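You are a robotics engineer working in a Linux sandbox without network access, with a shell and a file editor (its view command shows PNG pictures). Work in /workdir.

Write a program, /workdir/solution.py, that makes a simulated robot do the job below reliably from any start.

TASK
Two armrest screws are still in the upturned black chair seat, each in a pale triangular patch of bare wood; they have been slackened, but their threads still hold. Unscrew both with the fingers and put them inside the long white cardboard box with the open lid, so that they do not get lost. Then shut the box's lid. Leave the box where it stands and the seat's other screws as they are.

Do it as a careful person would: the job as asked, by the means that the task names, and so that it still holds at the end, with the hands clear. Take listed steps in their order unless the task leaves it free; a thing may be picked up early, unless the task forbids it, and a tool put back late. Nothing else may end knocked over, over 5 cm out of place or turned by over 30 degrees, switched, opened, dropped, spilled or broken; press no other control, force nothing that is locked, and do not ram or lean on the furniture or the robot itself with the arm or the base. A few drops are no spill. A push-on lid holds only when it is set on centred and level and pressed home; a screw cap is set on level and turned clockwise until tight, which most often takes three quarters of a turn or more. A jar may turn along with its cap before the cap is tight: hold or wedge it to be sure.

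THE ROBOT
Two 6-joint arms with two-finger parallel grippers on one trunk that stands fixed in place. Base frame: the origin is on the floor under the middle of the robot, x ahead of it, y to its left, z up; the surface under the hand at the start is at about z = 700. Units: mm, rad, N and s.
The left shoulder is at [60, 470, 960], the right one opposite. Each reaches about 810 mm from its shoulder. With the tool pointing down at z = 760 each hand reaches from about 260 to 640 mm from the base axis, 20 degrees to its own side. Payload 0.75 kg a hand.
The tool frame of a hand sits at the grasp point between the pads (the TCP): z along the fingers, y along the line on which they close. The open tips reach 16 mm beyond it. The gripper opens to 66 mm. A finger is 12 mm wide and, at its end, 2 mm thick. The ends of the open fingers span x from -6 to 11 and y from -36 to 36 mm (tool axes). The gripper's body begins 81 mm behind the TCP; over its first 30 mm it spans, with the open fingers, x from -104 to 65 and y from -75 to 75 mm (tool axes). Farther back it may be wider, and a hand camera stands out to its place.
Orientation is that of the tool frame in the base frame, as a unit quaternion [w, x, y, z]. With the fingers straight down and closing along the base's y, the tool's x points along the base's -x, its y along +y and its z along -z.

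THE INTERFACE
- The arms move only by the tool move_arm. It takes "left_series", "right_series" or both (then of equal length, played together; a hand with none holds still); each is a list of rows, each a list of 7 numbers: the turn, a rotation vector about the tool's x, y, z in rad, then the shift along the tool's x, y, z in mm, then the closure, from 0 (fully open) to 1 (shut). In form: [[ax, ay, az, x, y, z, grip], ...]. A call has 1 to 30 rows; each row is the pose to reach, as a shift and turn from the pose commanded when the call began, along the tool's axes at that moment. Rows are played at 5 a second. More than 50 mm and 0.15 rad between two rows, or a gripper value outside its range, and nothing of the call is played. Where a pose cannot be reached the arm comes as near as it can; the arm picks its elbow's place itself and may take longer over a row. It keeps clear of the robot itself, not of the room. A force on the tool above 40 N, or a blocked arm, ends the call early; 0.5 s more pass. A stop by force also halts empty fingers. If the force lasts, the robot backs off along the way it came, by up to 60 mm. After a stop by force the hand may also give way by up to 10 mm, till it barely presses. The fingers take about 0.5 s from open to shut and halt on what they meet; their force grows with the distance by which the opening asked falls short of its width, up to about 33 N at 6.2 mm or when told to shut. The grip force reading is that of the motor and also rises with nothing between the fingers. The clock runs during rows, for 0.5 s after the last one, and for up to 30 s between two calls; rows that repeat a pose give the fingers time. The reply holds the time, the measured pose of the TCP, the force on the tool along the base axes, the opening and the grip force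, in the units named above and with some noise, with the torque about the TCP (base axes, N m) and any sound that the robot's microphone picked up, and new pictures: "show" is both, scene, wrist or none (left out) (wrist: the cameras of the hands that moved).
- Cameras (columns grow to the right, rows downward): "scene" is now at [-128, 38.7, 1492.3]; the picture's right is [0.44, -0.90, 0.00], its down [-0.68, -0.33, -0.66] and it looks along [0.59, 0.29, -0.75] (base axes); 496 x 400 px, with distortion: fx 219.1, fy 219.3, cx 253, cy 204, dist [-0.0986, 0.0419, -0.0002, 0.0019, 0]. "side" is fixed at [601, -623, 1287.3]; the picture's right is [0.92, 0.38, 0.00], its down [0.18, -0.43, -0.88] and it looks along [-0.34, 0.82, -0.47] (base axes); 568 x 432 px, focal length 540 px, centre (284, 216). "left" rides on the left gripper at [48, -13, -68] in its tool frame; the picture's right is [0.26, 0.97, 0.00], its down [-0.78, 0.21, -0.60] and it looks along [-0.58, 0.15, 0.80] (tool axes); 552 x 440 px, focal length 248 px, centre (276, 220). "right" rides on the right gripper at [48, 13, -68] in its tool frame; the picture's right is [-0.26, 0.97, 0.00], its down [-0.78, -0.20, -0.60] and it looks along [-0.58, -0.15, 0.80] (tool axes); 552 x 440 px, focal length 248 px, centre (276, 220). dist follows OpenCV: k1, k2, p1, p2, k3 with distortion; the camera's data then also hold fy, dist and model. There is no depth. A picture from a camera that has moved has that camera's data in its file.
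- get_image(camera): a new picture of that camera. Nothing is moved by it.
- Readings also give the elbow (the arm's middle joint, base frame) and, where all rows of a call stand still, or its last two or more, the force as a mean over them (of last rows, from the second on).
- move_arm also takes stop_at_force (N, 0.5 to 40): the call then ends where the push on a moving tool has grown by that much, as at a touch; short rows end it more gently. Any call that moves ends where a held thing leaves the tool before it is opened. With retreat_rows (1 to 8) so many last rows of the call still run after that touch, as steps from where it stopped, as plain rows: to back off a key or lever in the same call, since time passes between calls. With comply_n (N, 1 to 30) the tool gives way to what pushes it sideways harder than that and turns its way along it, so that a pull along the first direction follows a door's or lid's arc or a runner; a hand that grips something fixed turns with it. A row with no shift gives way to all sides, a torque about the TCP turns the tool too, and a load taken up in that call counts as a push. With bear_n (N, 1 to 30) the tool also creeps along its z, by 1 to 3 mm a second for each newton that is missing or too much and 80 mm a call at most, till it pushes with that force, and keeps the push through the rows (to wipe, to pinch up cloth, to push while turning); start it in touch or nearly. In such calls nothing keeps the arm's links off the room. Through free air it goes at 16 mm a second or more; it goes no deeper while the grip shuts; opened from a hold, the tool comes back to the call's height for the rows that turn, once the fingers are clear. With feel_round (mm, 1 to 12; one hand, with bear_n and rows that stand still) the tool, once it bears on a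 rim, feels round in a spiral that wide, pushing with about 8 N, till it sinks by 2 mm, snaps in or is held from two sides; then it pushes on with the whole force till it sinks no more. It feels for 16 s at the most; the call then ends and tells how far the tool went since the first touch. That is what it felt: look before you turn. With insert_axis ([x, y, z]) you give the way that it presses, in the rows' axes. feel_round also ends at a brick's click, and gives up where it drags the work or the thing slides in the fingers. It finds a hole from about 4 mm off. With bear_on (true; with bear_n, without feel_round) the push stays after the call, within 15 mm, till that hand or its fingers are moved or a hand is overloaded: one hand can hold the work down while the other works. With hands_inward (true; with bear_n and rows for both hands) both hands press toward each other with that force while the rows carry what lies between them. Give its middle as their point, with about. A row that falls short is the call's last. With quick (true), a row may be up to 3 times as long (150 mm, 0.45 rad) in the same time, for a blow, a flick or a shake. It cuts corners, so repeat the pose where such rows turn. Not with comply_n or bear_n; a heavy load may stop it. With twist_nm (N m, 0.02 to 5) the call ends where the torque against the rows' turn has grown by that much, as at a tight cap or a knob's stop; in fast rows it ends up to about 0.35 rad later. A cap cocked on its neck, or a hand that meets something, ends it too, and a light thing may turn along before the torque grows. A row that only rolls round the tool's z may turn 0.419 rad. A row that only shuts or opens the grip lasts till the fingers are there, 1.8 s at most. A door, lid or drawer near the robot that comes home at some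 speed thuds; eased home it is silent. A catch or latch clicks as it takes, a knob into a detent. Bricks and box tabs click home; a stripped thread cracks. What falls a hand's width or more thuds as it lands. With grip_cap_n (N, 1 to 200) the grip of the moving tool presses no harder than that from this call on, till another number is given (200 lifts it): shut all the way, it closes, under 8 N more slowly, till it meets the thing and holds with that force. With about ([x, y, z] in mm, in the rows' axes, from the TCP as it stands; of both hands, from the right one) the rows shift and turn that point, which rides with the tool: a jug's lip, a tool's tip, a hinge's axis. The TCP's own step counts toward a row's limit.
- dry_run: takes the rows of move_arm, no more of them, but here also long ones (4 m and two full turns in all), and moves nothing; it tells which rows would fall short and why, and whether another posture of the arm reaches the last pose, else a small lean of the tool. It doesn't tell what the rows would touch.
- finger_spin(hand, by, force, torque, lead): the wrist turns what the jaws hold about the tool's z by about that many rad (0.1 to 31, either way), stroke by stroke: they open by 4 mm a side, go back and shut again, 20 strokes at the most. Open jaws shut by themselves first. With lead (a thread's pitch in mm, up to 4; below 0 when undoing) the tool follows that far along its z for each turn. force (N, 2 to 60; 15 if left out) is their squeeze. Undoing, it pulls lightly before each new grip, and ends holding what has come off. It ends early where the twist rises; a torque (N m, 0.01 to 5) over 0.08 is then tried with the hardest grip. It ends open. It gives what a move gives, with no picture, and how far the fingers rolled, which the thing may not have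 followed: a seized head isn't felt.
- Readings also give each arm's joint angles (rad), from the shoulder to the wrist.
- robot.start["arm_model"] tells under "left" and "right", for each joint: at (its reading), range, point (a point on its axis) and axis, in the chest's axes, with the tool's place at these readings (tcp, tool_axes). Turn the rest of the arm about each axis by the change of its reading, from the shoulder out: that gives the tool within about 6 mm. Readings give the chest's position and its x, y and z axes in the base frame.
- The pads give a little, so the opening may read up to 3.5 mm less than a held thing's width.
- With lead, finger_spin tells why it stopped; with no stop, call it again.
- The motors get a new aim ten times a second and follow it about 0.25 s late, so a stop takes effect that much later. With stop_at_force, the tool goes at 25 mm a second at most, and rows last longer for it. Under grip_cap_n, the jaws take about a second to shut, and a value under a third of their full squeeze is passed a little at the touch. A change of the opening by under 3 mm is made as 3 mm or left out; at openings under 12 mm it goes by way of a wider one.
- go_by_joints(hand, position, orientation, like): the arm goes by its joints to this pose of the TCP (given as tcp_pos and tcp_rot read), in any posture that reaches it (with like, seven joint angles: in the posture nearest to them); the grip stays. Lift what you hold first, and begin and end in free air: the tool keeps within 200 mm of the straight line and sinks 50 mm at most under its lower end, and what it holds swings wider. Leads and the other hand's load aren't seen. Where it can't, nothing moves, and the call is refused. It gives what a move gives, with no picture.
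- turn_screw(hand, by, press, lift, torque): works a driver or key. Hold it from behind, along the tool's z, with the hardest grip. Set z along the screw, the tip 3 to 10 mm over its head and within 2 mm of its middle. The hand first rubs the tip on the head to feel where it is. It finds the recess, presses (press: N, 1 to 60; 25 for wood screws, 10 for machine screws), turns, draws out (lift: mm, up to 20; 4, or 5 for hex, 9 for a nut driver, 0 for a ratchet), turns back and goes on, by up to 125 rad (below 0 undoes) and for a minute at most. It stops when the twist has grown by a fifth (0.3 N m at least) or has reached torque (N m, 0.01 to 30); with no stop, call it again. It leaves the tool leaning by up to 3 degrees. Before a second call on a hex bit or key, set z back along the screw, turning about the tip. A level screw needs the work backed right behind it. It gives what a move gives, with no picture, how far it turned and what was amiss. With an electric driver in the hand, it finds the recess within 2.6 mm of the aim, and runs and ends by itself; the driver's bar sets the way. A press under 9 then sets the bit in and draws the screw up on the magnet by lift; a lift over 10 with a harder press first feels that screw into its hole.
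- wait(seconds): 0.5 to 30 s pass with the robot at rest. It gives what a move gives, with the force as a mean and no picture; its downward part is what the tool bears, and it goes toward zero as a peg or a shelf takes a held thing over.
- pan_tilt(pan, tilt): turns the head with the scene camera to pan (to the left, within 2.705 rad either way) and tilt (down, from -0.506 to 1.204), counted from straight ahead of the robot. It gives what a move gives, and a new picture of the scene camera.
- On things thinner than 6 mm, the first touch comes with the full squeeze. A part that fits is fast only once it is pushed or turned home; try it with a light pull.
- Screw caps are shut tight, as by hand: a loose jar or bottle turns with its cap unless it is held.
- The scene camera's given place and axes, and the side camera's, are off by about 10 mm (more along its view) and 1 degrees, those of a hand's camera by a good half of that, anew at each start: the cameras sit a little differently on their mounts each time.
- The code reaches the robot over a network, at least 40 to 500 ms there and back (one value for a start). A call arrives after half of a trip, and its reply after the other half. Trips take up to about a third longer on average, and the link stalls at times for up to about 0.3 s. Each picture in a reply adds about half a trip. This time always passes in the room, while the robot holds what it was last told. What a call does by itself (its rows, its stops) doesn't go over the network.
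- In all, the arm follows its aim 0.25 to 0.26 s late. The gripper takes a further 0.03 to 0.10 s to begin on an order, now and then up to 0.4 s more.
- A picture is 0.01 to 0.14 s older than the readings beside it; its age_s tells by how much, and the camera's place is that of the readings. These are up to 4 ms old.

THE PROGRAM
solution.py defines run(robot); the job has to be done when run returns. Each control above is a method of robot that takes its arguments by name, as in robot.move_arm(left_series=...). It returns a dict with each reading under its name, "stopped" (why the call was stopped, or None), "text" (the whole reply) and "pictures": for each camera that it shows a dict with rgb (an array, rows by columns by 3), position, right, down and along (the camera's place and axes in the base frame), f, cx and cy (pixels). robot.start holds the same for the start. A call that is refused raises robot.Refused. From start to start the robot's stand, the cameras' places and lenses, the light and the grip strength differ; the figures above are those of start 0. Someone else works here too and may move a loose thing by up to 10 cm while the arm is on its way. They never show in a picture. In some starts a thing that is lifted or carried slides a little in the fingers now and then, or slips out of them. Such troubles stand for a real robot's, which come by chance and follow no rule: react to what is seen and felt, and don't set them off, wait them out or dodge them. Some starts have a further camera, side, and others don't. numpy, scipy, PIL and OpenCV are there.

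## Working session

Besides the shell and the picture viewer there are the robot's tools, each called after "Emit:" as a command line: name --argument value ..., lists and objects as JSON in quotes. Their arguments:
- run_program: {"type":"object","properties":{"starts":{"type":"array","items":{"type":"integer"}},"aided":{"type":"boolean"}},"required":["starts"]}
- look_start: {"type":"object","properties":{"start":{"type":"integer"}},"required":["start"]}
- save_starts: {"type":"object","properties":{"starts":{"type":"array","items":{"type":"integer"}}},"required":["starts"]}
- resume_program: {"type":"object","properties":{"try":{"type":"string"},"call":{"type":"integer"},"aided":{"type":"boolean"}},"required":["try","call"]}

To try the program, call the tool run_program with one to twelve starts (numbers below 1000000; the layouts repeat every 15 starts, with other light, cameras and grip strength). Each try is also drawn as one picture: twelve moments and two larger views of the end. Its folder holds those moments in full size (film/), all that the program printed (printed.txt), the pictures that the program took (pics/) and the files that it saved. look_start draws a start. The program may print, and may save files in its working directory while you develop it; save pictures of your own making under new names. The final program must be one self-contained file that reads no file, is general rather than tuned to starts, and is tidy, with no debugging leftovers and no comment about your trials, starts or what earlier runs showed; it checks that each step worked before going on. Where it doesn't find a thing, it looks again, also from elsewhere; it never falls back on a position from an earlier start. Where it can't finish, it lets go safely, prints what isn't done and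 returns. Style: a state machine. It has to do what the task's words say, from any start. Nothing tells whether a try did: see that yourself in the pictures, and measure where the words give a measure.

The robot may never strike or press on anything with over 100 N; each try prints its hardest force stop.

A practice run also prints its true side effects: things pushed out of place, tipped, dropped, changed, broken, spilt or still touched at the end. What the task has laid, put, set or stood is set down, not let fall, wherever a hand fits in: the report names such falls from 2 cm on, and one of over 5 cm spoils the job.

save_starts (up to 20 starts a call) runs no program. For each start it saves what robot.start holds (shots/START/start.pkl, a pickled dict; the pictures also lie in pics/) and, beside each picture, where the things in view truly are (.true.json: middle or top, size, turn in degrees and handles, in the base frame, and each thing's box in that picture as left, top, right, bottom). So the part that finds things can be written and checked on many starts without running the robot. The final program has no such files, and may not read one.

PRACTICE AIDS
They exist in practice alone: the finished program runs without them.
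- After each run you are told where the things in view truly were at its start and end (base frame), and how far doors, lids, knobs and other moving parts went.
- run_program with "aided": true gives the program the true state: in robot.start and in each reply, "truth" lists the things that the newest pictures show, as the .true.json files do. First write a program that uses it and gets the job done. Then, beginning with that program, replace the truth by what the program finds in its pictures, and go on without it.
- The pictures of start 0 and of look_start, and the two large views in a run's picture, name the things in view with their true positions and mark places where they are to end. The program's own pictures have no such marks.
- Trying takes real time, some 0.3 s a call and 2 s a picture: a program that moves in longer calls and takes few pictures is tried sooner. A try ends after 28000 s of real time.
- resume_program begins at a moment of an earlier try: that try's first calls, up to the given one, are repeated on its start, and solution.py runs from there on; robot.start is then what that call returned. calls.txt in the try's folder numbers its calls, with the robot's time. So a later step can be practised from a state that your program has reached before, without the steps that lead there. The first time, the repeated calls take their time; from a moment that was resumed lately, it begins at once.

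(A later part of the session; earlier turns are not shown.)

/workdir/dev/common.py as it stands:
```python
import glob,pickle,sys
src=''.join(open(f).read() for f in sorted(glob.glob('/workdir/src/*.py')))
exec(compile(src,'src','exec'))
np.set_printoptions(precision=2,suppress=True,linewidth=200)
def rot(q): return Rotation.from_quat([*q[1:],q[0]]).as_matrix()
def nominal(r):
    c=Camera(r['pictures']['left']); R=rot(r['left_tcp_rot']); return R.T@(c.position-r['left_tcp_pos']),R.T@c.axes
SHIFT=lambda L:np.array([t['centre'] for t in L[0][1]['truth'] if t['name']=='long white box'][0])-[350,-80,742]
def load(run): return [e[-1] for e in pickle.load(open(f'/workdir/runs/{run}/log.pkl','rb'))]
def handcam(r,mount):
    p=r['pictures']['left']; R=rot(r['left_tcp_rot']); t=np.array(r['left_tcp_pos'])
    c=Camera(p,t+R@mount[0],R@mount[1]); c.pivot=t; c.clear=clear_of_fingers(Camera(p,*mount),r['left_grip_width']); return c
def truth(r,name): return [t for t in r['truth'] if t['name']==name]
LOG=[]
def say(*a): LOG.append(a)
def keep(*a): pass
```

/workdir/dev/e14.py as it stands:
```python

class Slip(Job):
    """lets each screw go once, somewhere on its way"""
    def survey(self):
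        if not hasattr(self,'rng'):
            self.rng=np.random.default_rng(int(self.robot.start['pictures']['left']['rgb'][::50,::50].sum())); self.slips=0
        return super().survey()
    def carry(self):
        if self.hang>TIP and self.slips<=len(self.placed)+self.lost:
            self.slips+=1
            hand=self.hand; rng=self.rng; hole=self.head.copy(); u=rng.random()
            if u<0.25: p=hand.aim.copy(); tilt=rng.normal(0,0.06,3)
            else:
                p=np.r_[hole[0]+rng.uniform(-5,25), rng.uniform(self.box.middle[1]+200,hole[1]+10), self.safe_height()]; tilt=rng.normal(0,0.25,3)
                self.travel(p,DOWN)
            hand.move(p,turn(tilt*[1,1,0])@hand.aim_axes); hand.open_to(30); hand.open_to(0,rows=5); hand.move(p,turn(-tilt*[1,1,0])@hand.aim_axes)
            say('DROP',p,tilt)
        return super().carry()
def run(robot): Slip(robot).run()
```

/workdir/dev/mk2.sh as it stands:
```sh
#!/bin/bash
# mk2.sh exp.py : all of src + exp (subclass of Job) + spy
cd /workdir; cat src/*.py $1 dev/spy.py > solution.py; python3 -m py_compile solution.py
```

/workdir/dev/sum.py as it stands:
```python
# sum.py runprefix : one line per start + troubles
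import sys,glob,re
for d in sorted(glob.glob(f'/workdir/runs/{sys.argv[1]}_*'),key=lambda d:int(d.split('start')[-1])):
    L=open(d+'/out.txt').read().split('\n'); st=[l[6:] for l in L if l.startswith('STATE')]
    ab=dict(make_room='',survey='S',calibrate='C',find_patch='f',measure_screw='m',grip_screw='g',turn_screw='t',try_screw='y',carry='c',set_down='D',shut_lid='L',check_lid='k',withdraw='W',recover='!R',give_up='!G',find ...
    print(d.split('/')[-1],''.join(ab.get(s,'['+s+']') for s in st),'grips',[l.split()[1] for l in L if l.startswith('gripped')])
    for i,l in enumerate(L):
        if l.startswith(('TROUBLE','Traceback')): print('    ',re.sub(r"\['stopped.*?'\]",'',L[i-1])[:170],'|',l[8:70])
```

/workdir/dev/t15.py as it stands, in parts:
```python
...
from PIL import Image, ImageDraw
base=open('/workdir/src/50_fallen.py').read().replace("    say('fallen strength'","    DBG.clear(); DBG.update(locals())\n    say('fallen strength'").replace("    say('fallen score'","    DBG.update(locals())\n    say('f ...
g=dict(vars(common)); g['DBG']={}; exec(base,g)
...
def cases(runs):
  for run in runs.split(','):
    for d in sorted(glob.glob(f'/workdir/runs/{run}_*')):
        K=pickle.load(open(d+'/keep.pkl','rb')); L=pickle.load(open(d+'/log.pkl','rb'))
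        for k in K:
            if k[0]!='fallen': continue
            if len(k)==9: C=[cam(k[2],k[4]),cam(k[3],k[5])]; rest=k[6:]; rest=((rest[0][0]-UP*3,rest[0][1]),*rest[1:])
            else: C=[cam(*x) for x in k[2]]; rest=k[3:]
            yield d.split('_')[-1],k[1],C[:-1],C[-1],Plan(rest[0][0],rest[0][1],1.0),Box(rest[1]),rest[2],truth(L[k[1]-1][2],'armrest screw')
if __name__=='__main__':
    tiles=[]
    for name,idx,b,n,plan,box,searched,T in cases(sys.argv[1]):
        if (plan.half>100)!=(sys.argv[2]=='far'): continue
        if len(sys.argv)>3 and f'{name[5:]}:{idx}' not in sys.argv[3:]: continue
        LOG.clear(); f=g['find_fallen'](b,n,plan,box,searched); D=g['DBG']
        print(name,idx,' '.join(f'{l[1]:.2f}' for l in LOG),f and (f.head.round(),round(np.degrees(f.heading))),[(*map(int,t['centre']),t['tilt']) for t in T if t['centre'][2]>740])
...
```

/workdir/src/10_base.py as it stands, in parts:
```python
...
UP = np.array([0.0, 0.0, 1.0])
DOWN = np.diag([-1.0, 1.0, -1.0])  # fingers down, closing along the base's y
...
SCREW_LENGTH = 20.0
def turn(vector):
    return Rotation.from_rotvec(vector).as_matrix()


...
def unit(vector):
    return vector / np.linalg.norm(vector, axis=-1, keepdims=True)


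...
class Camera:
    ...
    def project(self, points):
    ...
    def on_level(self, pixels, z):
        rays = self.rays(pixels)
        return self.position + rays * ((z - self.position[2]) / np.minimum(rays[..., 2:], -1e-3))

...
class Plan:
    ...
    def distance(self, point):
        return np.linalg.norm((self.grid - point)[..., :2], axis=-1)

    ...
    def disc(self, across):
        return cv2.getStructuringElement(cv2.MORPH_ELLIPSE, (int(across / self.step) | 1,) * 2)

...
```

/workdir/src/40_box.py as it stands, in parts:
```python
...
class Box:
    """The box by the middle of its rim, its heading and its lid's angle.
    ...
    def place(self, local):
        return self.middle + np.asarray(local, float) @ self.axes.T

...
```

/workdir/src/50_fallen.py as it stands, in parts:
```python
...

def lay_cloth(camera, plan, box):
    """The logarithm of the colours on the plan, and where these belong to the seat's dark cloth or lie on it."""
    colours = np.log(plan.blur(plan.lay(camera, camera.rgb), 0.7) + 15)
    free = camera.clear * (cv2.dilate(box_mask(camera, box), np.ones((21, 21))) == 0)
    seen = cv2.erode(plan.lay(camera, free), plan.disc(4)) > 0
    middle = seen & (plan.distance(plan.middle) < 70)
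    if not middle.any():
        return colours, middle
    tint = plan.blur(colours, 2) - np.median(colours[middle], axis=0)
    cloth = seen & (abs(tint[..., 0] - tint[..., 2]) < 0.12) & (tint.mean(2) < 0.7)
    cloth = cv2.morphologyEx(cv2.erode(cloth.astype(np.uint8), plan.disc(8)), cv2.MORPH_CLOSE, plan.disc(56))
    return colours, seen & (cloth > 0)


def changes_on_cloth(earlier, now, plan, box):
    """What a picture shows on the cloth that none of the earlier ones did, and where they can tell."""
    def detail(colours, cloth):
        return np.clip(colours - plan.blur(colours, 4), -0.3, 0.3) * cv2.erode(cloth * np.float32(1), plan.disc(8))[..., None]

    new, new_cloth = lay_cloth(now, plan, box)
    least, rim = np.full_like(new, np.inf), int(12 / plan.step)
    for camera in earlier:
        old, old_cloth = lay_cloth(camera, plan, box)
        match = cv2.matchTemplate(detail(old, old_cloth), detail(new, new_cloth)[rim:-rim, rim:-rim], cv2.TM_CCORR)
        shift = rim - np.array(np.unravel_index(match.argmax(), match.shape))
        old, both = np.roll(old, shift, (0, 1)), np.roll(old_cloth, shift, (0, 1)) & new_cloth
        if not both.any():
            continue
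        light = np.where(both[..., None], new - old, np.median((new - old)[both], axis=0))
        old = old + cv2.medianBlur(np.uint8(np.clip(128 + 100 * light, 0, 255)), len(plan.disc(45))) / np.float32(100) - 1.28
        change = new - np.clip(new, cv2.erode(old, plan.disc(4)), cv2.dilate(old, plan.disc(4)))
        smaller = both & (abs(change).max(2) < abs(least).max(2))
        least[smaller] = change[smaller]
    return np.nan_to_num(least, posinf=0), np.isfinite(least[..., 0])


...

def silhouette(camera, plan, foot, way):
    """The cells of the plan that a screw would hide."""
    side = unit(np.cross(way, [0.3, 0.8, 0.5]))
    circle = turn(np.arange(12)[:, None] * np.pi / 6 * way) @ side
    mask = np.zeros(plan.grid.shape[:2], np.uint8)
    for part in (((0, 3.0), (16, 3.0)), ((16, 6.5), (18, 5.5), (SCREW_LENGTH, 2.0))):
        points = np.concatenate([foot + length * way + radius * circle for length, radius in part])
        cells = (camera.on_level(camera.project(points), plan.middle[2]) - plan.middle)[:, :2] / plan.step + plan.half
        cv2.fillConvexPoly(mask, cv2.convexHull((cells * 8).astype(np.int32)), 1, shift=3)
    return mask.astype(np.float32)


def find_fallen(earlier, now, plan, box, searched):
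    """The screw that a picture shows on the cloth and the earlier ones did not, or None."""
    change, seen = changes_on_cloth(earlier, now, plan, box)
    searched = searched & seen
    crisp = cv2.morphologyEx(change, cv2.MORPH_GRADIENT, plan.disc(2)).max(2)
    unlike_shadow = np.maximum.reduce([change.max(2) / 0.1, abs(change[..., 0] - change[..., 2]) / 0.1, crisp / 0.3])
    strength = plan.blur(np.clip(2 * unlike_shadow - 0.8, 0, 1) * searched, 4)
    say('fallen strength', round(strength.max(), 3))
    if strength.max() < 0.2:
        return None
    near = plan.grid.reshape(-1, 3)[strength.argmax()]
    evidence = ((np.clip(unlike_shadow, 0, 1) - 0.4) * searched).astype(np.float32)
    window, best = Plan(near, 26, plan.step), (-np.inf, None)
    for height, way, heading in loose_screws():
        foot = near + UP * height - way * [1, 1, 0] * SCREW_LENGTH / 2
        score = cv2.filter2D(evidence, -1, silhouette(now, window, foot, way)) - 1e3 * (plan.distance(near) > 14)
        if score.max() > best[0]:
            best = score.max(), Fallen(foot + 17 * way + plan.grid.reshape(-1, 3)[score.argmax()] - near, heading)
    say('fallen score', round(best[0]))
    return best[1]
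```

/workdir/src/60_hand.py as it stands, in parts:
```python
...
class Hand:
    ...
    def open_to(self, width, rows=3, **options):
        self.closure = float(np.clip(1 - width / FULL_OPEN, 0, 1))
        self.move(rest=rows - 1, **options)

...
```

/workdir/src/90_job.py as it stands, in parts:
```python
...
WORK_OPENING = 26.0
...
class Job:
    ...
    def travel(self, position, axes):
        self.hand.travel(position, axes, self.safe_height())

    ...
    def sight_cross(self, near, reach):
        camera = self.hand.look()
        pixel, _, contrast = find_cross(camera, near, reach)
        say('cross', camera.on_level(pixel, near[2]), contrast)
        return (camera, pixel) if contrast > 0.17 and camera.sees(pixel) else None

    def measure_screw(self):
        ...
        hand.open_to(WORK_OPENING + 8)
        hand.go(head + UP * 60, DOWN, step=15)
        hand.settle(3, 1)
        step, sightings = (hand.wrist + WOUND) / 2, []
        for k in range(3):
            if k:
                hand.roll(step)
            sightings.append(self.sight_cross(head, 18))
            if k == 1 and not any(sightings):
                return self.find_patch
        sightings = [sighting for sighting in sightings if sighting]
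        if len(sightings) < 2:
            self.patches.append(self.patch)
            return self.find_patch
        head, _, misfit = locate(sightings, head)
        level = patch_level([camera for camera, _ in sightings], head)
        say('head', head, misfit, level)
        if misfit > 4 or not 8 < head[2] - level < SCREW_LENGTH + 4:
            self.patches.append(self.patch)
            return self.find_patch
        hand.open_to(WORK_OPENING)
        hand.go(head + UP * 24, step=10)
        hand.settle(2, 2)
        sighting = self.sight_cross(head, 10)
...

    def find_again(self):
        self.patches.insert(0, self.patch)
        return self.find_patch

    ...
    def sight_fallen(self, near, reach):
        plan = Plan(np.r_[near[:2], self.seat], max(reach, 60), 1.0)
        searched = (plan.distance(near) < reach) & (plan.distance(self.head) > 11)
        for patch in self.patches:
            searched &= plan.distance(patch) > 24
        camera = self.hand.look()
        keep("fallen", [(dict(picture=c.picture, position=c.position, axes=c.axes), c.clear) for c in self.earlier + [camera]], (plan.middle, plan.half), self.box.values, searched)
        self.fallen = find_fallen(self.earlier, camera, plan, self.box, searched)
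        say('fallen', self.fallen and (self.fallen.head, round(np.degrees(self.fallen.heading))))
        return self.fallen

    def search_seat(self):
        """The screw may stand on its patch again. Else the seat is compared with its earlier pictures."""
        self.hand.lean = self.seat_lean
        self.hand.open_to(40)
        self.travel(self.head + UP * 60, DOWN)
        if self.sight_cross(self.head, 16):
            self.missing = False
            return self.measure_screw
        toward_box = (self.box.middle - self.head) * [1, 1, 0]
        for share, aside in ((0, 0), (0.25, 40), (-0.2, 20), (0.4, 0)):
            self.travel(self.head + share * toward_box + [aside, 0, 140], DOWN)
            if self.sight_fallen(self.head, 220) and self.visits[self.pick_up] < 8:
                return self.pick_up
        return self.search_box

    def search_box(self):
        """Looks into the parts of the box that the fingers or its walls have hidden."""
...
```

```bash
cd /workdir && sed -i 's/strength.max() < 0.2:/strength.max() < 0.3:/' src/50_fallen.py && dev/mk2.sh dev/e14.py && cat > dev/sl.sh <<'E'
#!/bin/bash
# sl.sh run : slip summary
cd /workdir; python3 dev/sum.py $1 | grep -v "^  "
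for d in runs/$1_*; do echo == $d; grep -E "^(DROP|fallen [(N]|picked|spot in)|thud" $d/out.txt | sed -E 's/\(array//; s/array//; s/^ *#([0-9]+) .*(screw\[.*)/  #\1 \2/; s/^ *#([0-9]+) .*heard.*/  #\1 thud/; s/ (box|lid)\[\(.*//; s/spot in box/box/' | cut -c1-90 | tr '\n' '|' | fold -w 2000; echo; done
E
chmod +x dev/sl.sh
```

```text
(no output)
```

Emit:
run_program --starts '[0,4,5,6,7,18]' --aided true

```text
start 0: the program ran to its end; ended at 475 s after 286 calls; force stops 0; side effects: none; picture: runs/025_start0/film.png
truly, at the start (base frame, mm): chair seat middle [463.0, 246.0, 728.0], turned -90.0 degrees; long white box lid middle [350.0, 29.0, 814.0], turned to 150.0 degrees (shut 0.0, open 150.0); armrest screw middle [287.0, 195.0, 762.0], turned -90.0 degrees; armrest screw middle [287.0, 310.0, 762.0], turned -90.0 degrees; plate screw middle [393.0, 160.0, 750.0], turned -90.0 degrees; plate screw middle [393.0, 365.0, 750.0], turned -90.0 degrees; long white box middle [350.0, -80.0, 742.0], turned 0.0 degrees; plate screw middle [535.0, 160.0, 750.0], turned -90.0 degrees; plate screw middle [535.0, 365.0, 750.0], turned -90.0 degrees
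truly, at the end (base frame, mm): chair seat middle [462.0, 246.0, 728.0], turned -90.0 degrees; long white box lid middle [350.0, 29.0, 814.0], turned to 150.0 degrees (shut 0.0, open 150.0); armrest screw middle [294.0, 194.0, 760.0], turned 103.0 degrees; plate screw middle [393.0, 365.0, 750.0], turned -90.0 degrees; plate screw middle [535.0, 160.0, 750.0], turned -90.0 degrees; plate screw middle [535.0, 365.0, 750.0], turned -90.0 degrees
truly, parts that move: long white box lid turns from 0 (shut) to 150 (open) degrees: 150 at the start, 150 to 150 on the way, 150 at the end; tilt lock lever slides from 0 (shut) to 20 (open) mm: 0 at the start, 0 to 0 on the way, 0 at the end
carry: the screw has slipped out
carry: the screw has slipped out
Giving up at the step 'measure_screw'.
Not done: 1 of the 2 armrest screws not seen in the box.
Not done: the lid is not shut.

start 4: the program ran to its end; ended at 467 s after 257 calls; force stops 0; side effects: none; picture: runs/025_start4/film.png
truly, at the start (base frame, mm): chair seat middle [512.0, 346.0, 728.0], turned -90.0 degrees; long white box lid middle [400.0, 129.0, 814.0], turned to 150.0 degrees (shut 0.0, open 150.0); long white box middle [400.0, 20.0, 742.0], turned 0.0 degrees; armrest screw middle [337.0, 410.0, 762.0], turned -90.0 degrees; armrest screw middle [337.0, 295.0, 762.0], turned -90.0 degrees; plate screw middle [443.0, 465.0, 750.0], turned -90.0 degrees; plate screw middle [443.0, 260.0, 750.0], turned -90.0 degrees; plate screw middle [585.0, 465.0, 750.0], turned -90.0 degrees; plate screw middle [585.0, 260.0, 750.0], turned -90.0 degrees
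truly, at the end (base frame, mm): chair seat middle [512.0, 346.0, 728.0], turned -90.0 degrees; long white box lid middle [400.0, 129.0, 814.0], turned to 150.0 degrees (shut 0.0, open 150.0); armrest screw middle [337.0, 317.0, 761.0], turned 67.0 degrees; plate screw middle [443.0, 465.0, 750.0], turned -90.0 degrees; plate screw middle [442.0, 260.0, 750.0], turned -90.0 degrees; corner screw middle [349.0, 176.0, 750.0], turned -90.0 degrees; plate screw middle [585.0, 465.0, 750.0], turned -90.0 degrees; plate screw middle [584.0, 260.0, 750.0], turned -90.0 degrees
truly, parts that move: long white box lid turns from 0 (shut) to 150 (open) degrees: 150 at the start, 150 to 150 on the way, 150 at the end; tilt lock lever slides from 0 (shut) to 20 (open) mm: 0 at the start, 0 to 0 on the way, 0 at the end
carry: the screw has slipped out
Giving up at the step 'measure_screw'.
Not done: 1 of the 2 armrest screws not seen in the box.
Not done: the lid is not shut.

start 5: the program ran to its end; ended at 432 s after 263 calls; force stops 0; side effects: none; picture: runs/025_start5/film.png
truly, at the start (base frame, mm): chair seat middle [512.0, 296.0, 728.0], turned -90.0 degrees; long white box lid middle [400.0, 79.0, 814.0], turned to 150.0 degrees (shut 0.0, open 150.0); long white box middle [400.0, -30.0, 742.0], turned 0.0 degrees; armrest screw middle [337.0, 245.0, 762.0], turned -90.0 degrees; corner screw middle [350.0, 126.0, 750.0], turned -90.0 degrees; plate screw middle [443.0, 210.0, 750.0], turned -90.0 degrees; armrest screw middle [337.0, 360.0, 762.0], turned -90.0 degrees; plate screw middle [443.0, 415.0, 750.0], turned -90.0 degrees; plate screw middle [585.0, 210.0, 750.0], turned -90.0 degrees; plate screw middle [585.0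, 415.0, 750.0], turned -90.0 degrees
truly, at the end (base frame, mm): chair seat middle [512.0, 296.0, 728.0], turned -90.0 degrees; long white box lid middle [400.0, 79.0, 814.0], turned to 150.0 degrees (shut 0.0, open 150.0); armrest screw middle [342.0, 289.0, 761.0], turned 9.0 degrees; plate screw middle [442.0, 210.0, 750.0], turned -90.0 degrees; corner screw middle [350.0, 126.0, 750.0], turned -90.0 degrees; plate screw middle [442.0, 415.0, 750.0], turned -90.0 degrees; plate screw middle [584.0, 210.0, 750.0], turned -90.0 degrees; long white box middle [400.0, -30.0, 742.0], turned 0.0 degrees; plate screw middle [584.0, 415.0, 750.0], turned -90.0 degrees; armrest screw middle [341.0, -26.0, 709.0], turned -41.0 degrees
truly, parts that move: long white box lid turns from 0 (shut) to 150 (open) degrees: 150 at the start, 150 to 150 on the way, 150 at the end; tilt lock lever slides from 0 (shut) to 20 (open) mm: 0 at the start, 0 to 0 on the way, 0 at the end
carry: the screw has slipped out
Giving up at the step 'measure_screw'.
Not done: 1 of the 2 armrest screws not seen in the box.
Not done: the lid is not shut.

start 6: the program ran to its end; ended at 507 s after 311 calls; force stops 0; side effects: none; picture: runs/025_start6/film.png
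truly, at the start (base frame, mm): chair seat middle [463.0, 246.0, 728.0], turned -90.0 degrees; long white box lid middle [350.0, 29.0, 814.0], turned to 150.0 degrees (shut 0.0, open 150.0); plate screw middle [393.0, 160.0, 750.0], turned -90.0 degrees; armrest screw middle [287.0, 195.0, 762.0], turned -90.0 degrees; armrest screw middle [287.0, 310.0, 762.0], turned -90.0 degrees; plate screw middle [535.0, 160.0, 750.0], turned -90.0 degrees; plate screw middle [393.0, 365.0, 750.0], turned -90.0 degrees; long white box middle [350.0, -80.0, 742.0], turned 0.0 degrees
truly, at the end (base frame, mm): chair seat middle [463.0, 246.0, 728.0], turned -90.0 degrees; long white box lid middle [350.0, 29.0, 814.0], turned to 150.0 degrees (shut 0.0, open 150.0); plate screw middle [392.0, 160.0, 750.0], turned -90.0 degrees; armrest screw middle [290.0, 188.0, 760.0], turned 161.0 degrees; corner screw middle [299.0, 76.0, 750.0], turned -90.0 degrees; plate screw middle [534.0, 160.0, 750.0], turned -90.0 degrees; plate screw middle [535.0, 365.0, 750.0], turned -90.0 degrees; long white box middle [350.0, -80.0, 742.0], turned 0.0 degrees; armrest screw middle [257.0, -85.0, 709.0], turned -68.0 degrees
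truly, parts that move: long white box lid turns from 0 (shut) to 150 (open) degrees: 150 at the start, 150 to 150 on the way, 150 at the end; tilt lock lever slides from 0 (shut) to 20 (open) mm: 0 at the start, 0 to 0 on the way, 0 at the end
carry: the screw has slipped out
carry: the screw has slipped out
Giving up at the step 'measure_screw'.
Not done: 1 of the 2 armrest screws not seen in the box.
Not done: the lid is not shut.

start 7: the program ran to its end; ended at 435 s after 256 calls; force stops 0; side effects: none; picture: runs/025_start7/film.png
truly, at the start (base frame, mm): chair seat middle [512.0, 346.0, 728.0], turned -90.0 degrees; long white box lid middle [400.0, 129.0, 814.0], turned to 150.0 degrees (shut 0.0, open 150.0); long white box middle [400.0, 20.0, 742.0], turned 0.0 degrees; plate screw middle [443.0, 465.0, 750.0], turned -90.0 degrees; armrest screw middle [337.0, 410.0, 762.0], turned -90.0 degrees; plate screw middle [443.0, 260.0, 750.0], turned -90.0 degrees; plate screw middle [585.0, 465.0, 750.0], turned -90.0 degrees; plate screw middle [585.0, 260.0, 750.0], turned -90.0 degrees
truly, at the end (base frame, mm): chair seat middle [512.0, 346.0, 728.0], turned -90.0 degrees; long white box lid middle [400.0, 129.0, 814.0], turned to 150.0 degrees (shut 0.0, open 150.0); plate screw middle [443.0, 465.0, 750.0], turned -90.0 degrees; plate screw middle [442.0, 260.0, 750.0], turned -90.0 degrees; armrest screw middle [362.0, 239.0, 766.0], turned 39.0 degrees; plate screw middle [584.0, 260.0, 750.0], turned -90.0 degrees; corner screw middle [349.0, 176.0, 750.0], turned -90.0 degrees
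truly, parts that move: long white box lid turns from 0 (shut) to 150 (open) degrees: 150 at the start, 150 to 150 on the way, 150 at the end; tilt lock lever slides from 0 (shut) to 20 (open) mm: 0 at the start, 0 to 0 on the way, 0 at the end
carry: the screw has slipped out
Giving up at the step 'measure_screw'.
Not done: 1 of the 2 armrest screws not seen in the box.
Not done: the lid is not shut.

start 18: the program ran to its end; ended at 412 s after 265 calls; force stops 0; side effects: none; picture: runs/025_start18/film.png
truly, at the start (base frame, mm): chair seat middle [463.0, 246.0, 728.0], turned -90.0 degrees; long white box lid middle [350.0, 29.0, 814.0], turned to 150.0 degrees (shut 0.0, open 150.0); plate screw middle [393.0, 365.0, 750.0], turned -90.0 degrees; plate screw middle [393.0, 160.0, 750.0], turned -90.0 degrees; long white box middle [350.0, -80.0, 742.0], turned 0.0 degrees; plate screw middle [535.0, 365.0, 750.0], turned -90.0 degrees; plate screw middle [535.0, 160.0, 750.0], turned -90.0 degrees
truly, at the end (base frame, mm): chair seat middle [462.0, 246.0, 728.0], turned -90.0 degrees; long white box lid middle [350.0, 29.0, 814.0], turned to 150.0 degrees (shut 0.0, open 150.0); armrest screw middle [298.0, 271.0, 766.0], turned 105.0 degrees; plate screw middle [392.0, 161.0, 750.0], turned -90.0 degrees; plate screw middle [534.0, 160.0, 750.0], turned -90.0 degrees; corner screw middle [299.0, 77.0, 750.0], turned -90.0 degrees; long white box middle [350.0, -80.0, 742.0], turned 0.0 degrees
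truly, parts that move: long white box lid turns from 0 (shut) to 150 (open) degrees: 150 at the start, 150 to 150 on the way, 150 at the end; tilt lock lever slides from 0 (shut) to 20 (open) mm: 0 at the start, 0 to 0 on the way, 0 at the end
carry: the screw has slipped out
Giving up at the step 'measure_screw'.
Not done: 1 of the 2 armrest screws not seen in the box.
Not done: the lid is not shut.
```

```bash
cd /workdir && dev/sl.sh 025; grep -A12 "STATE search_seat" runs/025_start4/out.txt | grep -v "^  #" | head; grep -A40 "STATE search_seat" runs/025_start7/out.txt | grep -v "^  #" | head -20
```

```text
025_start0 SCfmgtyc!Rb?SmgtycDbfmgtyc!Rb?Smfmfmfmfmfmfmfmfmf!GW grips ['11.1', '12.6', '11.1']
025_start4 SCfmgtyc!Rb?SmfmgtycDbfmfmfmfmfmfmfmfmfmf!GW grips ['12.8', '12.4']
025_start5 SCfmgtyc!Rb?SmfmgtycDbfmfmfmfmfmfmfmfmfmf!GW grips ['12.6', '11.3']
025_start6 SCfmgtyc!Rb?SPPcDbfmgtyc!Rb?Smfmfmfmfmfmfmfmfmfmf!GW grips ['11.7', '10.9']
025_start7 SCfmgtyc!Rb?SmfmgtycDbfmfmfmfmfmfmfmfmfmf!GW grips ['12.6', '12.6']
025_start18 SCfmgtyc!Rb?SmfmgtycDbfmfmfmfmfmfmfmfmfmf!GW grips ['11.6', '11.0']
== runs/025_start0
DROP [287.4 312.7 815.5] [-0.  0.  0.]|box None|box [-76.3   1.2 -72. ]|DROP [288.8 198.8 815.3] [-0.  0. -0.]|box None|
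== runs/025_start18
  #49 screw[(298, 271, 766, 0), (286, 196, 762, 0)]|DROP [297.  271.6 899.3] [ 0.1 -0.2 -0.2]|box None|box [-91.7  20.1 -72. ]|
== runs/025_start4
  #47 screw[(336, 295, 762, 0), (337, 315, 761, 76)]|DROP [333.7 313.1 899.1] [-0.   0.3  0.3]|box None|box [-53.3   2.4 -72. ]|
== runs/025_start5
  #52 screw[(342, 289, 761, 76), (337, 245, 762, 0)]|DROP [333.4 281.4 896. ] [-0.5  0.2  0.2]|box None|box [-60.7   4.7 -72. ]|
== runs/025_start6
DROP [288.4 307.7 818.6] [-0.1 -0.1 -0. ]|box None|fallen ([298.2, 312.2, 764.3]), 75)|fallen ([278.2, 304.2, 774.7]), 0)|fallen ([273.6, 307. , 764.3]), 165)|picked 12.5 [ 0.8  0.1 -0.3]|box [-92.4  -5.5 -72. ]|DROP [287.5 192.6 818.4] [0.  0.  0.1]|box None|
== runs/025_start7
  #45 screw[(363, 239, 766, 0), (337, 295, 762, 0)]|DROP [359.4 240.3 900.3] [ 0.  -0.  -0.3]|box None|box [-47.6   0.3 -72. ]|
STATE search_seat
cross [331.7 408.5 772.9] 0.7242155075073242
STATE measure_screw
cross [332.2 409.1 771. ] 0.6651859283447266
STATE search_seat
cross [330.2 410.7 773. ] 0.7089166641235352
STATE measure_screw
cross [331.2 410.5 771. ] 0.705409049987793
cross [334.7 416.4 771. ] 0.7737741470336914
cross [341.3 413.9 771. ] 0.5982484817504883
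head [335.8 411.4 755.8] 0.24044268879856645 755.75547788119
STATE find_patch
patches [array([330.7, 305. , 756.7]), array([329.4, 419.7, 756.7])]
STATE measure_screw
cross [336.4 299.5 772.7] 0.5715727806091309
cross [336.5 299.5 772.7] 0.3680295944213867
cross [336.6 299.6 772.7] 0.4096646308898926
head [336.5 299.5 772.4] 0.18772144440441707 756.9372829447494
```

```bash
cd /workdir && python3 - <<'E'
p='/workdir/src/50_fallen.py'
s=open(p).read()
def rep(a,b,n=1):
    global s
    assert s.count(a)==n,(a,s.count(a))
    s=s.replace(a,b)
i=s.index("def silhouette"); j=s.index("def find_fallen")
sil='''def silhouette(camera, plan, foot, way):
    """The cells of the plan that a screw would hide."""
    side = unit(np.cross(way, [0.3, 0.8, 0.5]))
    circle = turn(np.arange(12)[:, None] * np.pi / 6 * way) @ side
    mask = np.zeros(plan.grid.shape[:2], np.uint8)
    for part in (((0, 3.0), (16, 3.0)), ((16, 6.5), (18, 5.5), (SCREW_LENGTH, 2.0))):
        points = np.concatenate([foot + length * way + radius * circle for length, radius in part])
        cells = (camera.on_level(camera.project(points), plan.middle[2]) - plan.middle)[:, :2] / plan.step + plan.half
        cv2.fillConvexPoly(mask, cv2.convexHull((cells * 8).astype(np.int32)), 1, shift=3)
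    return mask.astype(np.float32)


'''
s=s[:i]+s[j:]
rep("def lay_cloth(",sil+"def lay_cloth(")
rep("def changes_on_cloth(earlier, now, plan, box):","def changes_on_cloth(earlier, now, plan, box, head):")
rep('''none of the earlier ones did, and where they can tell."""''','''none of the earlier ones did, and where they can tell.
    In these the screw still stands in its hole, with its head at the given place."""''')
rep('''        old, old_cloth = lay_cloth(camera, plan, box)
''','''        old, old_cloth = lay_cloth(camera, plan, box)
        old_cloth &= cv2.dilate(silhouette(camera, plan, head - UP * SCREW_LENGTH, UP), plan.disc(5)) == 0
''')
rep("def find_fallen(earlier, now, plan, box, searched):","def find_fallen(earlier, now, plan, box, head, searched):")
rep("changes_on_cloth(earlier, now, plan, box)\n    searched","changes_on_cloth(earlier, now, plan, box, head)\n    searched")
rep('''    unlike_shadow = np.maximum.reduce([change.max(2) / 0.1, ''','''    brighter = change.max(2) * (plan.distance(head) > 14)  # round the hole, the screw's own shadow has gone
    unlike_shadow = np.maximum.reduce([brighter / 0.1, ''')
open(p,'w').write(s)

p='/workdir/src/90_job.py'
s=open(p).read()
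rep("searched = (plan.distance(near) < reach) & (plan.distance(self.head) > 11)","searched = plan.distance(near) < reach")
rep("self.box.values, searched)","self.box.values, searched, self.head)")
rep("find_fallen(self.earlier, camera, plan, self.box, searched)","find_fallen(self.earlier, camera, plan, self.box, self.head, searched)")
rep('''        """The screw may stand on its patch again. Else the seat is compared with its earlier pictures."""
''','''        """Compares the seat with its earlier pictures. If nothing shows, the screw may stand in its hole again."""
''')
rep('''        self.travel(self.head + UP * 60, DOWN)
        if self.sight_cross(self.head, 16):
            self.missing = False
            return self.measure_screw
''','')
rep('''                return self.pick_up
        return self.search_box
''','''                return self.pick_up
        self.travel(self.head + UP * 100, DOWN)
        return self.measure_screw
''')
rep('''            if k == 1 and not any(sightings):
                return self.find_patch
        sightings = [sighting for sighting in sightings if sighting]
        if len(sightings) < 2:
            self.patches.append(self.patch)
            return self.find_patch
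''','''        sightings = [sighting for sighting in sightings if sighting]
        if len(sightings) < 2:
            return self.pass_patch
''')
rep('''            self.patches.append(self.patch)
            return self.find_patch
        hand.open_to(WORK_OPENING)
''','''            return self.pass_patch
        self.missing = False
        hand.open_to(WORK_OPENING)
''')
rep('''    def find_again(self):''','''    def pass_patch(self):
        """No screw stands up from this patch."""
        if self.missing:
            return self.search_box
        self.patches.append(self.patch)
        return self.find_patch

    def find_again(self):''')
open(p,'w').write(s)

p='/workdir/dev/t15.py'
s=open(p).read()
rep("Box(rest[1]),rest[2],truth","Box(rest[1]),(rest[3] if len(rest)>3 else None),rest[2],truth")
rep("for name,idx,b,n,plan,box,searched,T in","for name,idx,b,n,plan,box,head,searched,T in")
rep("(b,n,plan,box,searched)","(b,n,plan,box,head,searched)")
open(p,'w').write(s)
p='/workdir/dev/e14.py'
s=open(p).read()
rep("u<0.25","u<0.6")
open(p,'w').write(s)
E
sed -i "s/find_again='a'/find_again='a',pass_patch='p'/" dev/sum.py; dev/mk2.sh dev/e14.py
```

```text
(no output)
```

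Emit:
run_program --starts '[0,4,5,6,7,18]' --aided true

```text
start 0: the program ran to its end; ended at 352 s after 205 calls; force stops 0; side effects: none; picture: runs/026_start0/film.png
truly, at the start (base frame, mm): chair seat middle [463.0, 246.0, 728.0], turned -90.0 degrees; long white box lid middle [350.0, 29.0, 814.0], turned to 150.0 degrees (shut 0.0, open 150.0); armrest screw middle [287.0, 195.0, 762.0], turned -90.0 degrees; armrest screw middle [287.0, 310.0, 762.0], turned -90.0 degrees; plate screw middle [393.0, 160.0, 750.0], turned -90.0 degrees; plate screw middle [393.0, 365.0, 750.0], turned -90.0 degrees; long white box middle [350.0, -80.0, 742.0], turned 0.0 degrees; plate screw middle [535.0, 160.0, 750.0], turned -90.0 degrees; plate screw middle [535.0, 365.0, 750.0], turned -90.0 degrees
truly, at the end (base frame, mm): chair seat middle [462.0, 246.0, 728.0], turned -90.0 degrees; long white box lid middle [350.0, -84.0, 785.0], turned to -0.0 degrees (shut 0.0, open 150.0); corner screw middle [299.0, 76.0, 750.0], turned -90.0 degrees; plate screw middle [534.0, 160.0, 750.0], turned -90.0 degrees; plate screw middle [534.0, 365.0, 750.0], turned -90.0 degrees; armrest screw middle [277.0, -86.0, 714.0], turned -52.0 degrees; long white box middle [350.0, -82.0, 742.0], turned 0.0 degrees
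truly, parts that move: long white box lid turns from 0 (shut) to 150 (open) degrees: 150 at the start, -0 to 150 on the way, -0 at the end; tilt lock lever slides from 0 (shut) to 20 (open) mm: 0 at the start, 0 to 0 on the way, 0 at the end
carry: the screw has slipped out
carry: the screw has slipped out
set_down: stopped in row 5 (left hand): the held thing left the tool; the commanded pose is now the measured one

start 4: the program ran to its end; ended at 370 s after 194 calls; force stops 0; side effects: none; picture: runs/026_start4/film.png
truly, at the start (base frame, mm): chair seat middle [512.0, 346.0, 728.0], turned -90.0 degrees; long white box lid middle [400.0, 129.0, 814.0], turned to 150.0 degrees (shut 0.0, open 150.0); long white box middle [400.0, 20.0, 742.0], turned 0.0 degrees; armrest screw middle [337.0, 410.0, 762.0], turned -90.0 degrees; armrest screw middle [337.0, 295.0, 762.0], turned -90.0 degrees; plate screw middle [443.0, 465.0, 750.0], turned -90.0 degrees; plate screw middle [443.0, 260.0, 750.0], turned -90.0 degrees; plate screw middle [585.0, 465.0, 750.0], turned -90.0 degrees; plate screw middle [585.0, 260.0, 750.0], turned -90.0 degrees
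truly, at the end (base frame, mm): chair seat middle [512.0, 346.0, 728.0], turned -90.0 degrees; long white box lid middle [399.0, 15.0, 785.0], turned to -0.0 degrees (shut 0.0, open 150.0); plate screw middle [442.0, 465.0, 750.0], turned -90.0 degrees; plate screw middle [442.0, 260.0, 750.0], turned -90.0 degrees; corner screw middle [349.0, 176.0, 750.0], turned -90.0 degrees; plate screw middle [584.0, 260.0, 750.0], turned -90.0 degrees
truly, parts that move: long white box lid turns from 0 (shut) to 150 (open) degrees: 150 at the start, -0 to 150 on the way, -0 at the end; tilt lock lever slides from 0 (shut) to 20 (open) mm: 0 at the start, 0 to 0 on the way, 0 at the end
carry: the screw has slipped out
carry: the screw has slipped out

start 5: the program ran to its end; ended at 528 s after 315 calls; force stops 0; side effects: arm screw on the floor; picture: runs/026_start5/film.png
truly, at the start (base frame, mm): chair seat middle [512.0, 296.0, 728.0], turned -90.0 degrees; long white box lid middle [400.0, 79.0, 814.0], turned to 150.0 degrees (shut 0.0, open 150.0); long white box middle [400.0, -30.0, 742.0], turned 0.0 degrees; armrest screw middle [337.0, 245.0, 762.0], turned -90.0 degrees; corner screw middle [350.0, 126.0, 750.0], turned -90.0 degrees; plate screw middle [443.0, 210.0, 750.0], turned -90.0 degrees; armrest screw middle [337.0, 360.0, 762.0], turned -90.0 degrees; plate screw middle [443.0, 415.0, 750.0], turned -90.0 degrees; plate screw middle [585.0, 210.0, 750.0], turned -90.0 degrees; plate screw middle [585.0, 415.0, 750.0], turned -90.0 degrees
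truly, at the end (base frame, mm): chair seat middle [512.0, 296.0, 728.0], turned -90.0 degrees; long white box lid middle [400.0, -32.0, 785.0], turned to -0.0 degrees (shut 0.0, open 150.0); armrest screw middle [354.0, 187.0, 761.0], turned 143.0 degrees; corner screw middle [349.0, 126.0, 750.0], turned -90.0 degrees; plate screw middle [442.0, 415.0, 750.0], turned -90.0 degrees; plate screw middle [584.0, 210.0, 750.0], turned -90.0 degrees; long white box middle [400.0, -30.0, 742.0], turned 0.0 degrees; plate screw middle [584.0, 415.0, 750.0], turned -90.0 degrees
truly, parts that move: long white box lid turns from 0 (shut) to 150 (open) degrees: 150 at the start, -0 to 150 on the way, -0 at the end; tilt lock lever slides from 0 (shut) to 20 (open) mm: 0 at the start, 0 to 0 on the way, 0 at the end
carry: the screw has slipped out
pick_up: the fingers missed the fallen screw
pick_up: the fingers missed the fallen screw
A screw has slipped out of the fingers and could not be found again.
carry: the screw has slipped out
A screw has slipped out of the fingers and could not be found again.
Not done: 2 of the 2 armrest screws not seen in the box.

start 6: the program ran to its end; ended at 383 s after 223 calls; force stops 0; side effects: none; picture: runs/026_start6/film.png
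truly, at the start (base frame, mm): chair seat middle [463.0, 246.0, 728.0], turned -90.0 degrees; long white box lid middle [350.0, 29.0, 814.0], turned to 150.0 degrees (shut 0.0, open 150.0); plate screw middle [393.0, 160.0, 750.0], turned -90.0 degrees; armrest screw middle [287.0, 195.0, 762.0], turned -90.0 degrees; armrest screw middle [287.0, 310.0, 762.0], turned -90.0 degrees; plate screw middle [535.0, 160.0, 750.0], turned -90.0 degrees; plate screw middle [393.0, 365.0, 750.0], turned -90.0 degrees; long white box middle [350.0, -80.0, 742.0], turned 0.0 degrees
truly, at the end (base frame, mm): chair seat middle [462.0, 246.0, 728.0], turned -90.0 degrees; long white box lid middle [350.0, -93.0, 785.0], turned to -0.0 degrees (shut 0.0, open 150.0); corner screw middle [299.0, 76.0, 750.0], turned -90.0 degrees; plate screw middle [393.0, 365.0, 750.0], turned -90.0 degrees; long white box middle [350.0, -91.0, 742.0], turned 1.0 degrees
truly, parts that move: long white box lid turns from 0 (shut) to 150 (open) degrees: 150 at the start, -0 to 150 on the way, -0 at the end; tilt lock lever slides from 0 (shut) to 20 (open) mm: 0 at the start, 0 to 0 on the way, 0 at the end
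carry: the screw has slipped out
carry: the screw has slipped out
pick_up: stopped in row 5 (left hand): the held thing left the tool; the commanded pose is now the measured one

start 7: the program ran to its end; ended at 389 s after 214 calls; force stops 0; side effects: none; picture: runs/026_start7/film.png
truly, at the start (base frame, mm): chair seat middle [512.0, 346.0, 728.0], turned -90.0 degrees; long white box lid middle [400.0, 129.0, 814.0], turned to 150.0 degrees (shut 0.0, open 150.0); long white box middle [400.0, 20.0, 742.0], turned 0.0 degrees; plate screw middle [443.0, 465.0, 750.0], turned -90.0 degrees; armrest screw middle [337.0, 410.0, 762.0], turned -90.0 degrees; plate screw middle [443.0, 260.0, 750.0], turned -90.0 degrees; plate screw middle [585.0, 465.0, 750.0], turned -90.0 degrees; plate screw middle [585.0, 260.0, 750.0], turned -90.0 degrees
truly, at the end (base frame, mm): chair seat middle [512.0, 346.0, 728.0], turned -90.0 degrees; long white box lid middle [400.0, 18.0, 785.0], turned to -0.0 degrees (shut 0.0, open 150.0); plate screw middle [443.0, 465.0, 750.0], turned -90.0 degrees; plate screw middle [584.0, 260.0, 750.0], turned -90.0 degrees; corner screw middle [349.0, 176.0, 750.0], turned -90.0 degrees
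truly, parts that move: long white box lid turns from 0 (shut) to 150 (open) degrees: 150 at the start, -0 to 150 on the way, -0 at the end; tilt lock lever slides from 0 (shut) to 20 (open) mm: 0 at the start, 0 to 0 on the way, 0 at the end
carry: the screw has slipped out
pick_up: the fingers missed the fallen screw
carry: the screw has slipped out
carry: stopped in row 9 (left hand): the held thing left the tool; the commanded pose is now the measured one

start 18: the program ran to its end; ended at 279 s after 169 calls; force stops 0; side effects: none; picture: runs/026_start18/film.png
truly, at the start (base frame, mm): chair seat middle [463.0, 246.0, 728.0], turned -90.0 degrees; long white box lid middle [350.0, 29.0, 814.0], turned to 150.0 degrees (shut 0.0, open 150.0); plate screw middle [393.0, 365.0, 750.0], turned -90.0 degrees; plate screw middle [393.0, 160.0, 750.0], turned -90.0 degrees; long white box middle [350.0, -80.0, 742.0], turned 0.0 degrees; plate screw middle [535.0, 365.0, 750.0], turned -90.0 degrees; plate screw middle [535.0, 160.0, 750.0], turned -90.0 degrees
truly, at the end (base frame, mm): chair seat middle [462.0, 246.0, 728.0], turned -90.0 degrees; long white box lid middle [350.0, -85.0, 785.0], turned to -0.0 degrees (shut 0.0, open 150.0); plate screw middle [392.0, 160.0, 750.0], turned -90.0 degrees; plate screw middle [392.0, 365.0, 750.0], turned -90.0 degrees; armrest screw middle [298.0, 122.0, 761.0], turned 118.0 degrees; corner screw middle [299.0, 76.0, 750.0], turned -90.0 degrees; long white box middle [350.0, -83.0, 742.0], turned 0.0 degrees
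truly, parts that move: long white box lid turns from 0 (shut) to 150 (open) degrees: 150 at the start, -0 to 150 on the way, -0 at the end; tilt lock lever slides from 0 (shut) to 20 (open) mm: 0 at the start, 0 to 0 on the way, 0 at the end
carry: the screw has slipped out
carry: the screw has slipped out
A screw has slipped out of the fingers and could not be found again.
Not done: 1 of the 2 armrest screws not seen in the box.
```

```bash
cd /workdir && dev/sl.sh 026 | sed 's/\. /  /g; s/  */ /g'; python3 dev/t15.py 026 near | cut -c1-140
```

```text
026_start0 SCfmgtyc!Rb?SPcDbfmgtyc!Rb?SPcD!RbLkW grips ['11.3', '11.1']
026_start4 SCfmgtyc!Rb?SPcDbfmgtyc!Rb?SPcDbLkW grips ['12.6', '12.4']
026_start5 SCfmgtyc!Rb?SP!Rb?SP?SP?SP?SPP?SPP!Rb?Smp?Bfmgtyc!Rb?Smp?BkLkW grips ['12.6', '11.5']
026_start6 SCfmgtyc!Rb?SPcDbfmgtyc!Rb?SP!Rb?SPcDbLkW grips ['11.7', '10.9']
026_start7 SCfmgtyc!Rb?SP!Rb?SPcDbfmgtyc!Rb?SPPPc!RbLkW grips ['12.6', '12.2']
026_start18 SCfmgtyc!Rb?SPcDbfmgtyc!Rb?SP?BkLkW grips ['11.4', '11.1']
== runs/026_start0
DROP [287.1 312.8 817.4] [-0 0 0.]|box None|fallen None|fallen ([284.6, 315 , 773.7]), 0)|fallen ([281.6, 313 , 773.7]), 0)|picked 12.4 [ 2.1 -1.9 1.8]|box [-72.4 -5.7 -72 ]|DROP [288.8 199 821.1] [-0 0 -0.]|box None|fallen ([283.6, 203.8, 773.7]), 0)|fallen ([281.6, 202.8, 773.7]), 0)|picked 10.9 [ 1.6 -2.2 2.3]|box [-109.9 27.6 -72 ]| #197 screw[(277, -86, 714, 0), (245, -55, 709, 76)]|
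== runs/026_start18
DROP [287.9 312.9 815.1] [0.1 0.1 0 ]|box None|fallen ([284.7, 318.7, 758.7]), 0)|fallen ([281.7, 317.7, 772.7]), 0)|picked 12.7 [ 1.4 -1.5 1.2]|box [-74.5 -1.9 -72 ]| #131 screw[(298, 122, 761, 76)]|DROP [301.3 127.2 899.5] [ 0.4 0.2 -0.2]|box None|fallen ([302.4, 118 , 763.4]), 285)|box None|box None| #161 screw[(275, -83, 714, 0)]|
== runs/026_start4
DROP [336.5 410.5 820 ] [ 0.1 -0.1 -0 ]|box None|fallen ([345.5, 404.5, 759.6]), 0)|fallen ([343.5, 402.5, 759.6]), 0)|picked 12.2 [ 1.3 -0.9 -0.4]|box [-59.7 0.7 -72 ]| #143 screw[(329, 252, 761, 76), (340, 19, 709, 76)]|DROP [334.2 249.3 899.5] [-0.2 -0.2 -0.1]|box None|fallen ([326.8, 259.3, 764.6]), 120)|fallen ([325 , 257.1, 764.6]), 135)|picked 10.9 [ 1.6 -1.7 1 ]|box [-32 -3.6 -72 ]| #186 screw[(370, 13, 709, 76), (340, 19, 709, 76)]|
== runs/026_start5
DROP [337.4 354.8 818.8] [ 0 -0.1 -0.1]|box None|fallen ([336.2, 342.8, 774.7]), 0)|fallen ([332.2, 342.8, 774.7]), 0)| #76 screw[(336, 245, 762, 0)]|picked 0.0 [ 0.9 -1.1 -0 ]| #77 thud|box None|fallen None|fallen ([422.3, 175.4, 764.3]), 210)|fallen None|fallen None|fallen ([421.3, 175.4, 764.3]), 210)|fallen None|fallen None|fallen ([421.3, 174.4, 764.3]), 210)|fallen None|fallen None|fallen ([436.1, 184.2, 764.3]), 30)|fallen ([427.7, 185.1, 764.3]), 120)|fallen None|fallen None|fallen ([437 , 183.6, 764.3]), 45)|fallen ([429.4, 182.4, 764.3]), 165)|fallen ([440.2, 178.6, 764.3]), 315)|picked 0.0 [ 1.2 -1.2 1.5]|box None|fallen None|fallen ([436.1, 183.2, 764.3]), 30)|fallen None|fallen ([439.9, 180.3, 764.3]), 285)|box None|box None| #255 screw[(354, 187, 761, 76)]|DROP [351.8 180.5 897.8] [-0.4 0.1 -0.4]|box None|fallen ([356.1, 185.5, 764 ]), 60)|fallen ([357.4, 188.1, 764 ]), 75)|fallen ([351.4, 189.1, 764 ]), 75)|fallen ([359.4, 184.1, 764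 ]), 75)|box None|box None| #307 thud|
== runs/026_start6
DROP [288.3 307.3 818.3] [-0 0.1 0 ]|box None|fallen None|fallen ([293.2, 304.4, 763.5]), 210)|fallen ([294.2, 306.4, 759.9]), 0)|picked 12.5 [ 2.5 -1.3 3 ]|box [-88.8 12.3 -72 ]| #142 screw[(311, 150, 761, 76)]|DROP [309.2 150.4 899.9] [-0.4 0.2 0.1]|box None|fallen ([316.8, 151.3, 764.7]), 45)|fallen ([317.6, 153.1, 764.7]), 45)|picked 10.9 [ 2.2 -1.3 3.9]|box None|fallen ([313.8, 154.3, 764.7]), 45)|fallen ([314.6, 155.1, 764.7]), 45)|picked 10.9 [ 1.2 -3.1 0.7]|box [-77.2 -20.2 -72 ]| #215 screw[(275, -112, 709, 76), (262, -79, 709, 76)]|
== runs/026_start7
DROP [335.9 411.7 815.9] [-0.1 0.1 0 ]|box None|fallen ([344.3, 406.4, 759.5]), 0)|fallen ([340.3, 404.4, 773.5]), 0)|picked 0.0 [ 1.7 -0.4 0.5]|box None|fallen ([370.7, 415.5, 763.2]), 300)|fallen ([372.1, 412.6, 763.2]), 300)|picked 12.6 [2.6 0.5 2 ]|box [-56.3 3.1 -72 ]|DROP [337 298.4 818.5] [-0.1 -0 -0 ]|box None|fallen ([335.7, 311.9, 764.6]), 75)|fallen ([336.7, 311.7, 764.6]), 90)|fallen ([336.7, 310.7, 760.9]), 0)|fallen ([334.7, 309.7, 760.9]), 0)|picked 11.1 [ 3.2 -2.4 4.2]| #196 screw[(344, 23, 709, 76), (357, -20, 709, 76)]|box [-47.6 -39.5 -72 ]| #206 screw[(344, 23, 709, 76), (357, -21, 709, 76)]|
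start0 69 0.37 22.00 (array([282., 313., 774.]), 0) [(280, 311, 766, 0), (287, 195, 762, 0)]
start0 165 0.60 63.00 (array([282., 203., 774.]), 0) [(279, 200, 766, 0)]
start18 63 0.63 75.00 (array([282., 318., 773.]), 0) [(281, 315, 766, 0), (286, 195, 762, 0)]
start4 73 0.72 74.00 (array([343., 403., 760.]), 0) [(342, 405, 760, 73), (336, 295, 762, 0)]
start4 160 0.85 114.00 (array([325., 257., 765.]), 135) [(329, 252, 761, 76)]
start5 69 0.44 42.00 (array([332., 343., 775.]), 0) [(337, 354, 760, 68), (336, 245, 762, 0)]
start5 98 0.23 None [(336, 245, 762, 0)]
start5 111 0.22 None [(336, 245, 762, 0)]
start5 124 0.18 None [(336, 245, 762, 0)]
start5 136 0.38 30.00 (array([428., 185., 764.]), 120) [(336, 245, 762, 0)]
start5 143 0.18 None [(336, 245, 762, 0)]
start5 155 0.47 44.00 (array([429., 182., 764.]), 165) [(336, 245, 762, 0)]
start5 161 0.45 42.00 (array([440., 179., 764.]), 315) [(336, 245, 762, 0)]
start6 69 0.54 45.00 (array([294., 306., 760.]), 0) [(292, 311, 760, 69), (287, 195, 762, 0)]
start6 159 0.73 104.00 (array([318., 153., 765.]), 45) [(311, 150, 761, 76)]
start6 182 0.73 108.00 (array([315., 155., 765.]), 45) [(308, 153, 761, 76)]
start7 63 0.74 83.00 (array([340., 404., 774.]), 0) [(342, 405, 760, 73), (336, 295, 762, 0)]
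start7 86 0.74 102.00 (array([372., 413., 763.]), 300) [(370, 416, 761, 76)]
start7 173 0.61 61.00 (array([337., 312., 765.]), 90) [(336, 303, 760, 70)]
start7 179 0.63 64.00 (array([337., 311., 761.]), 0) [(336, 303, 760, 70)]
start7 185 0.62 61.00 (array([335., 310., 761.]), 0) [(336, 303, 760, 70)]
```

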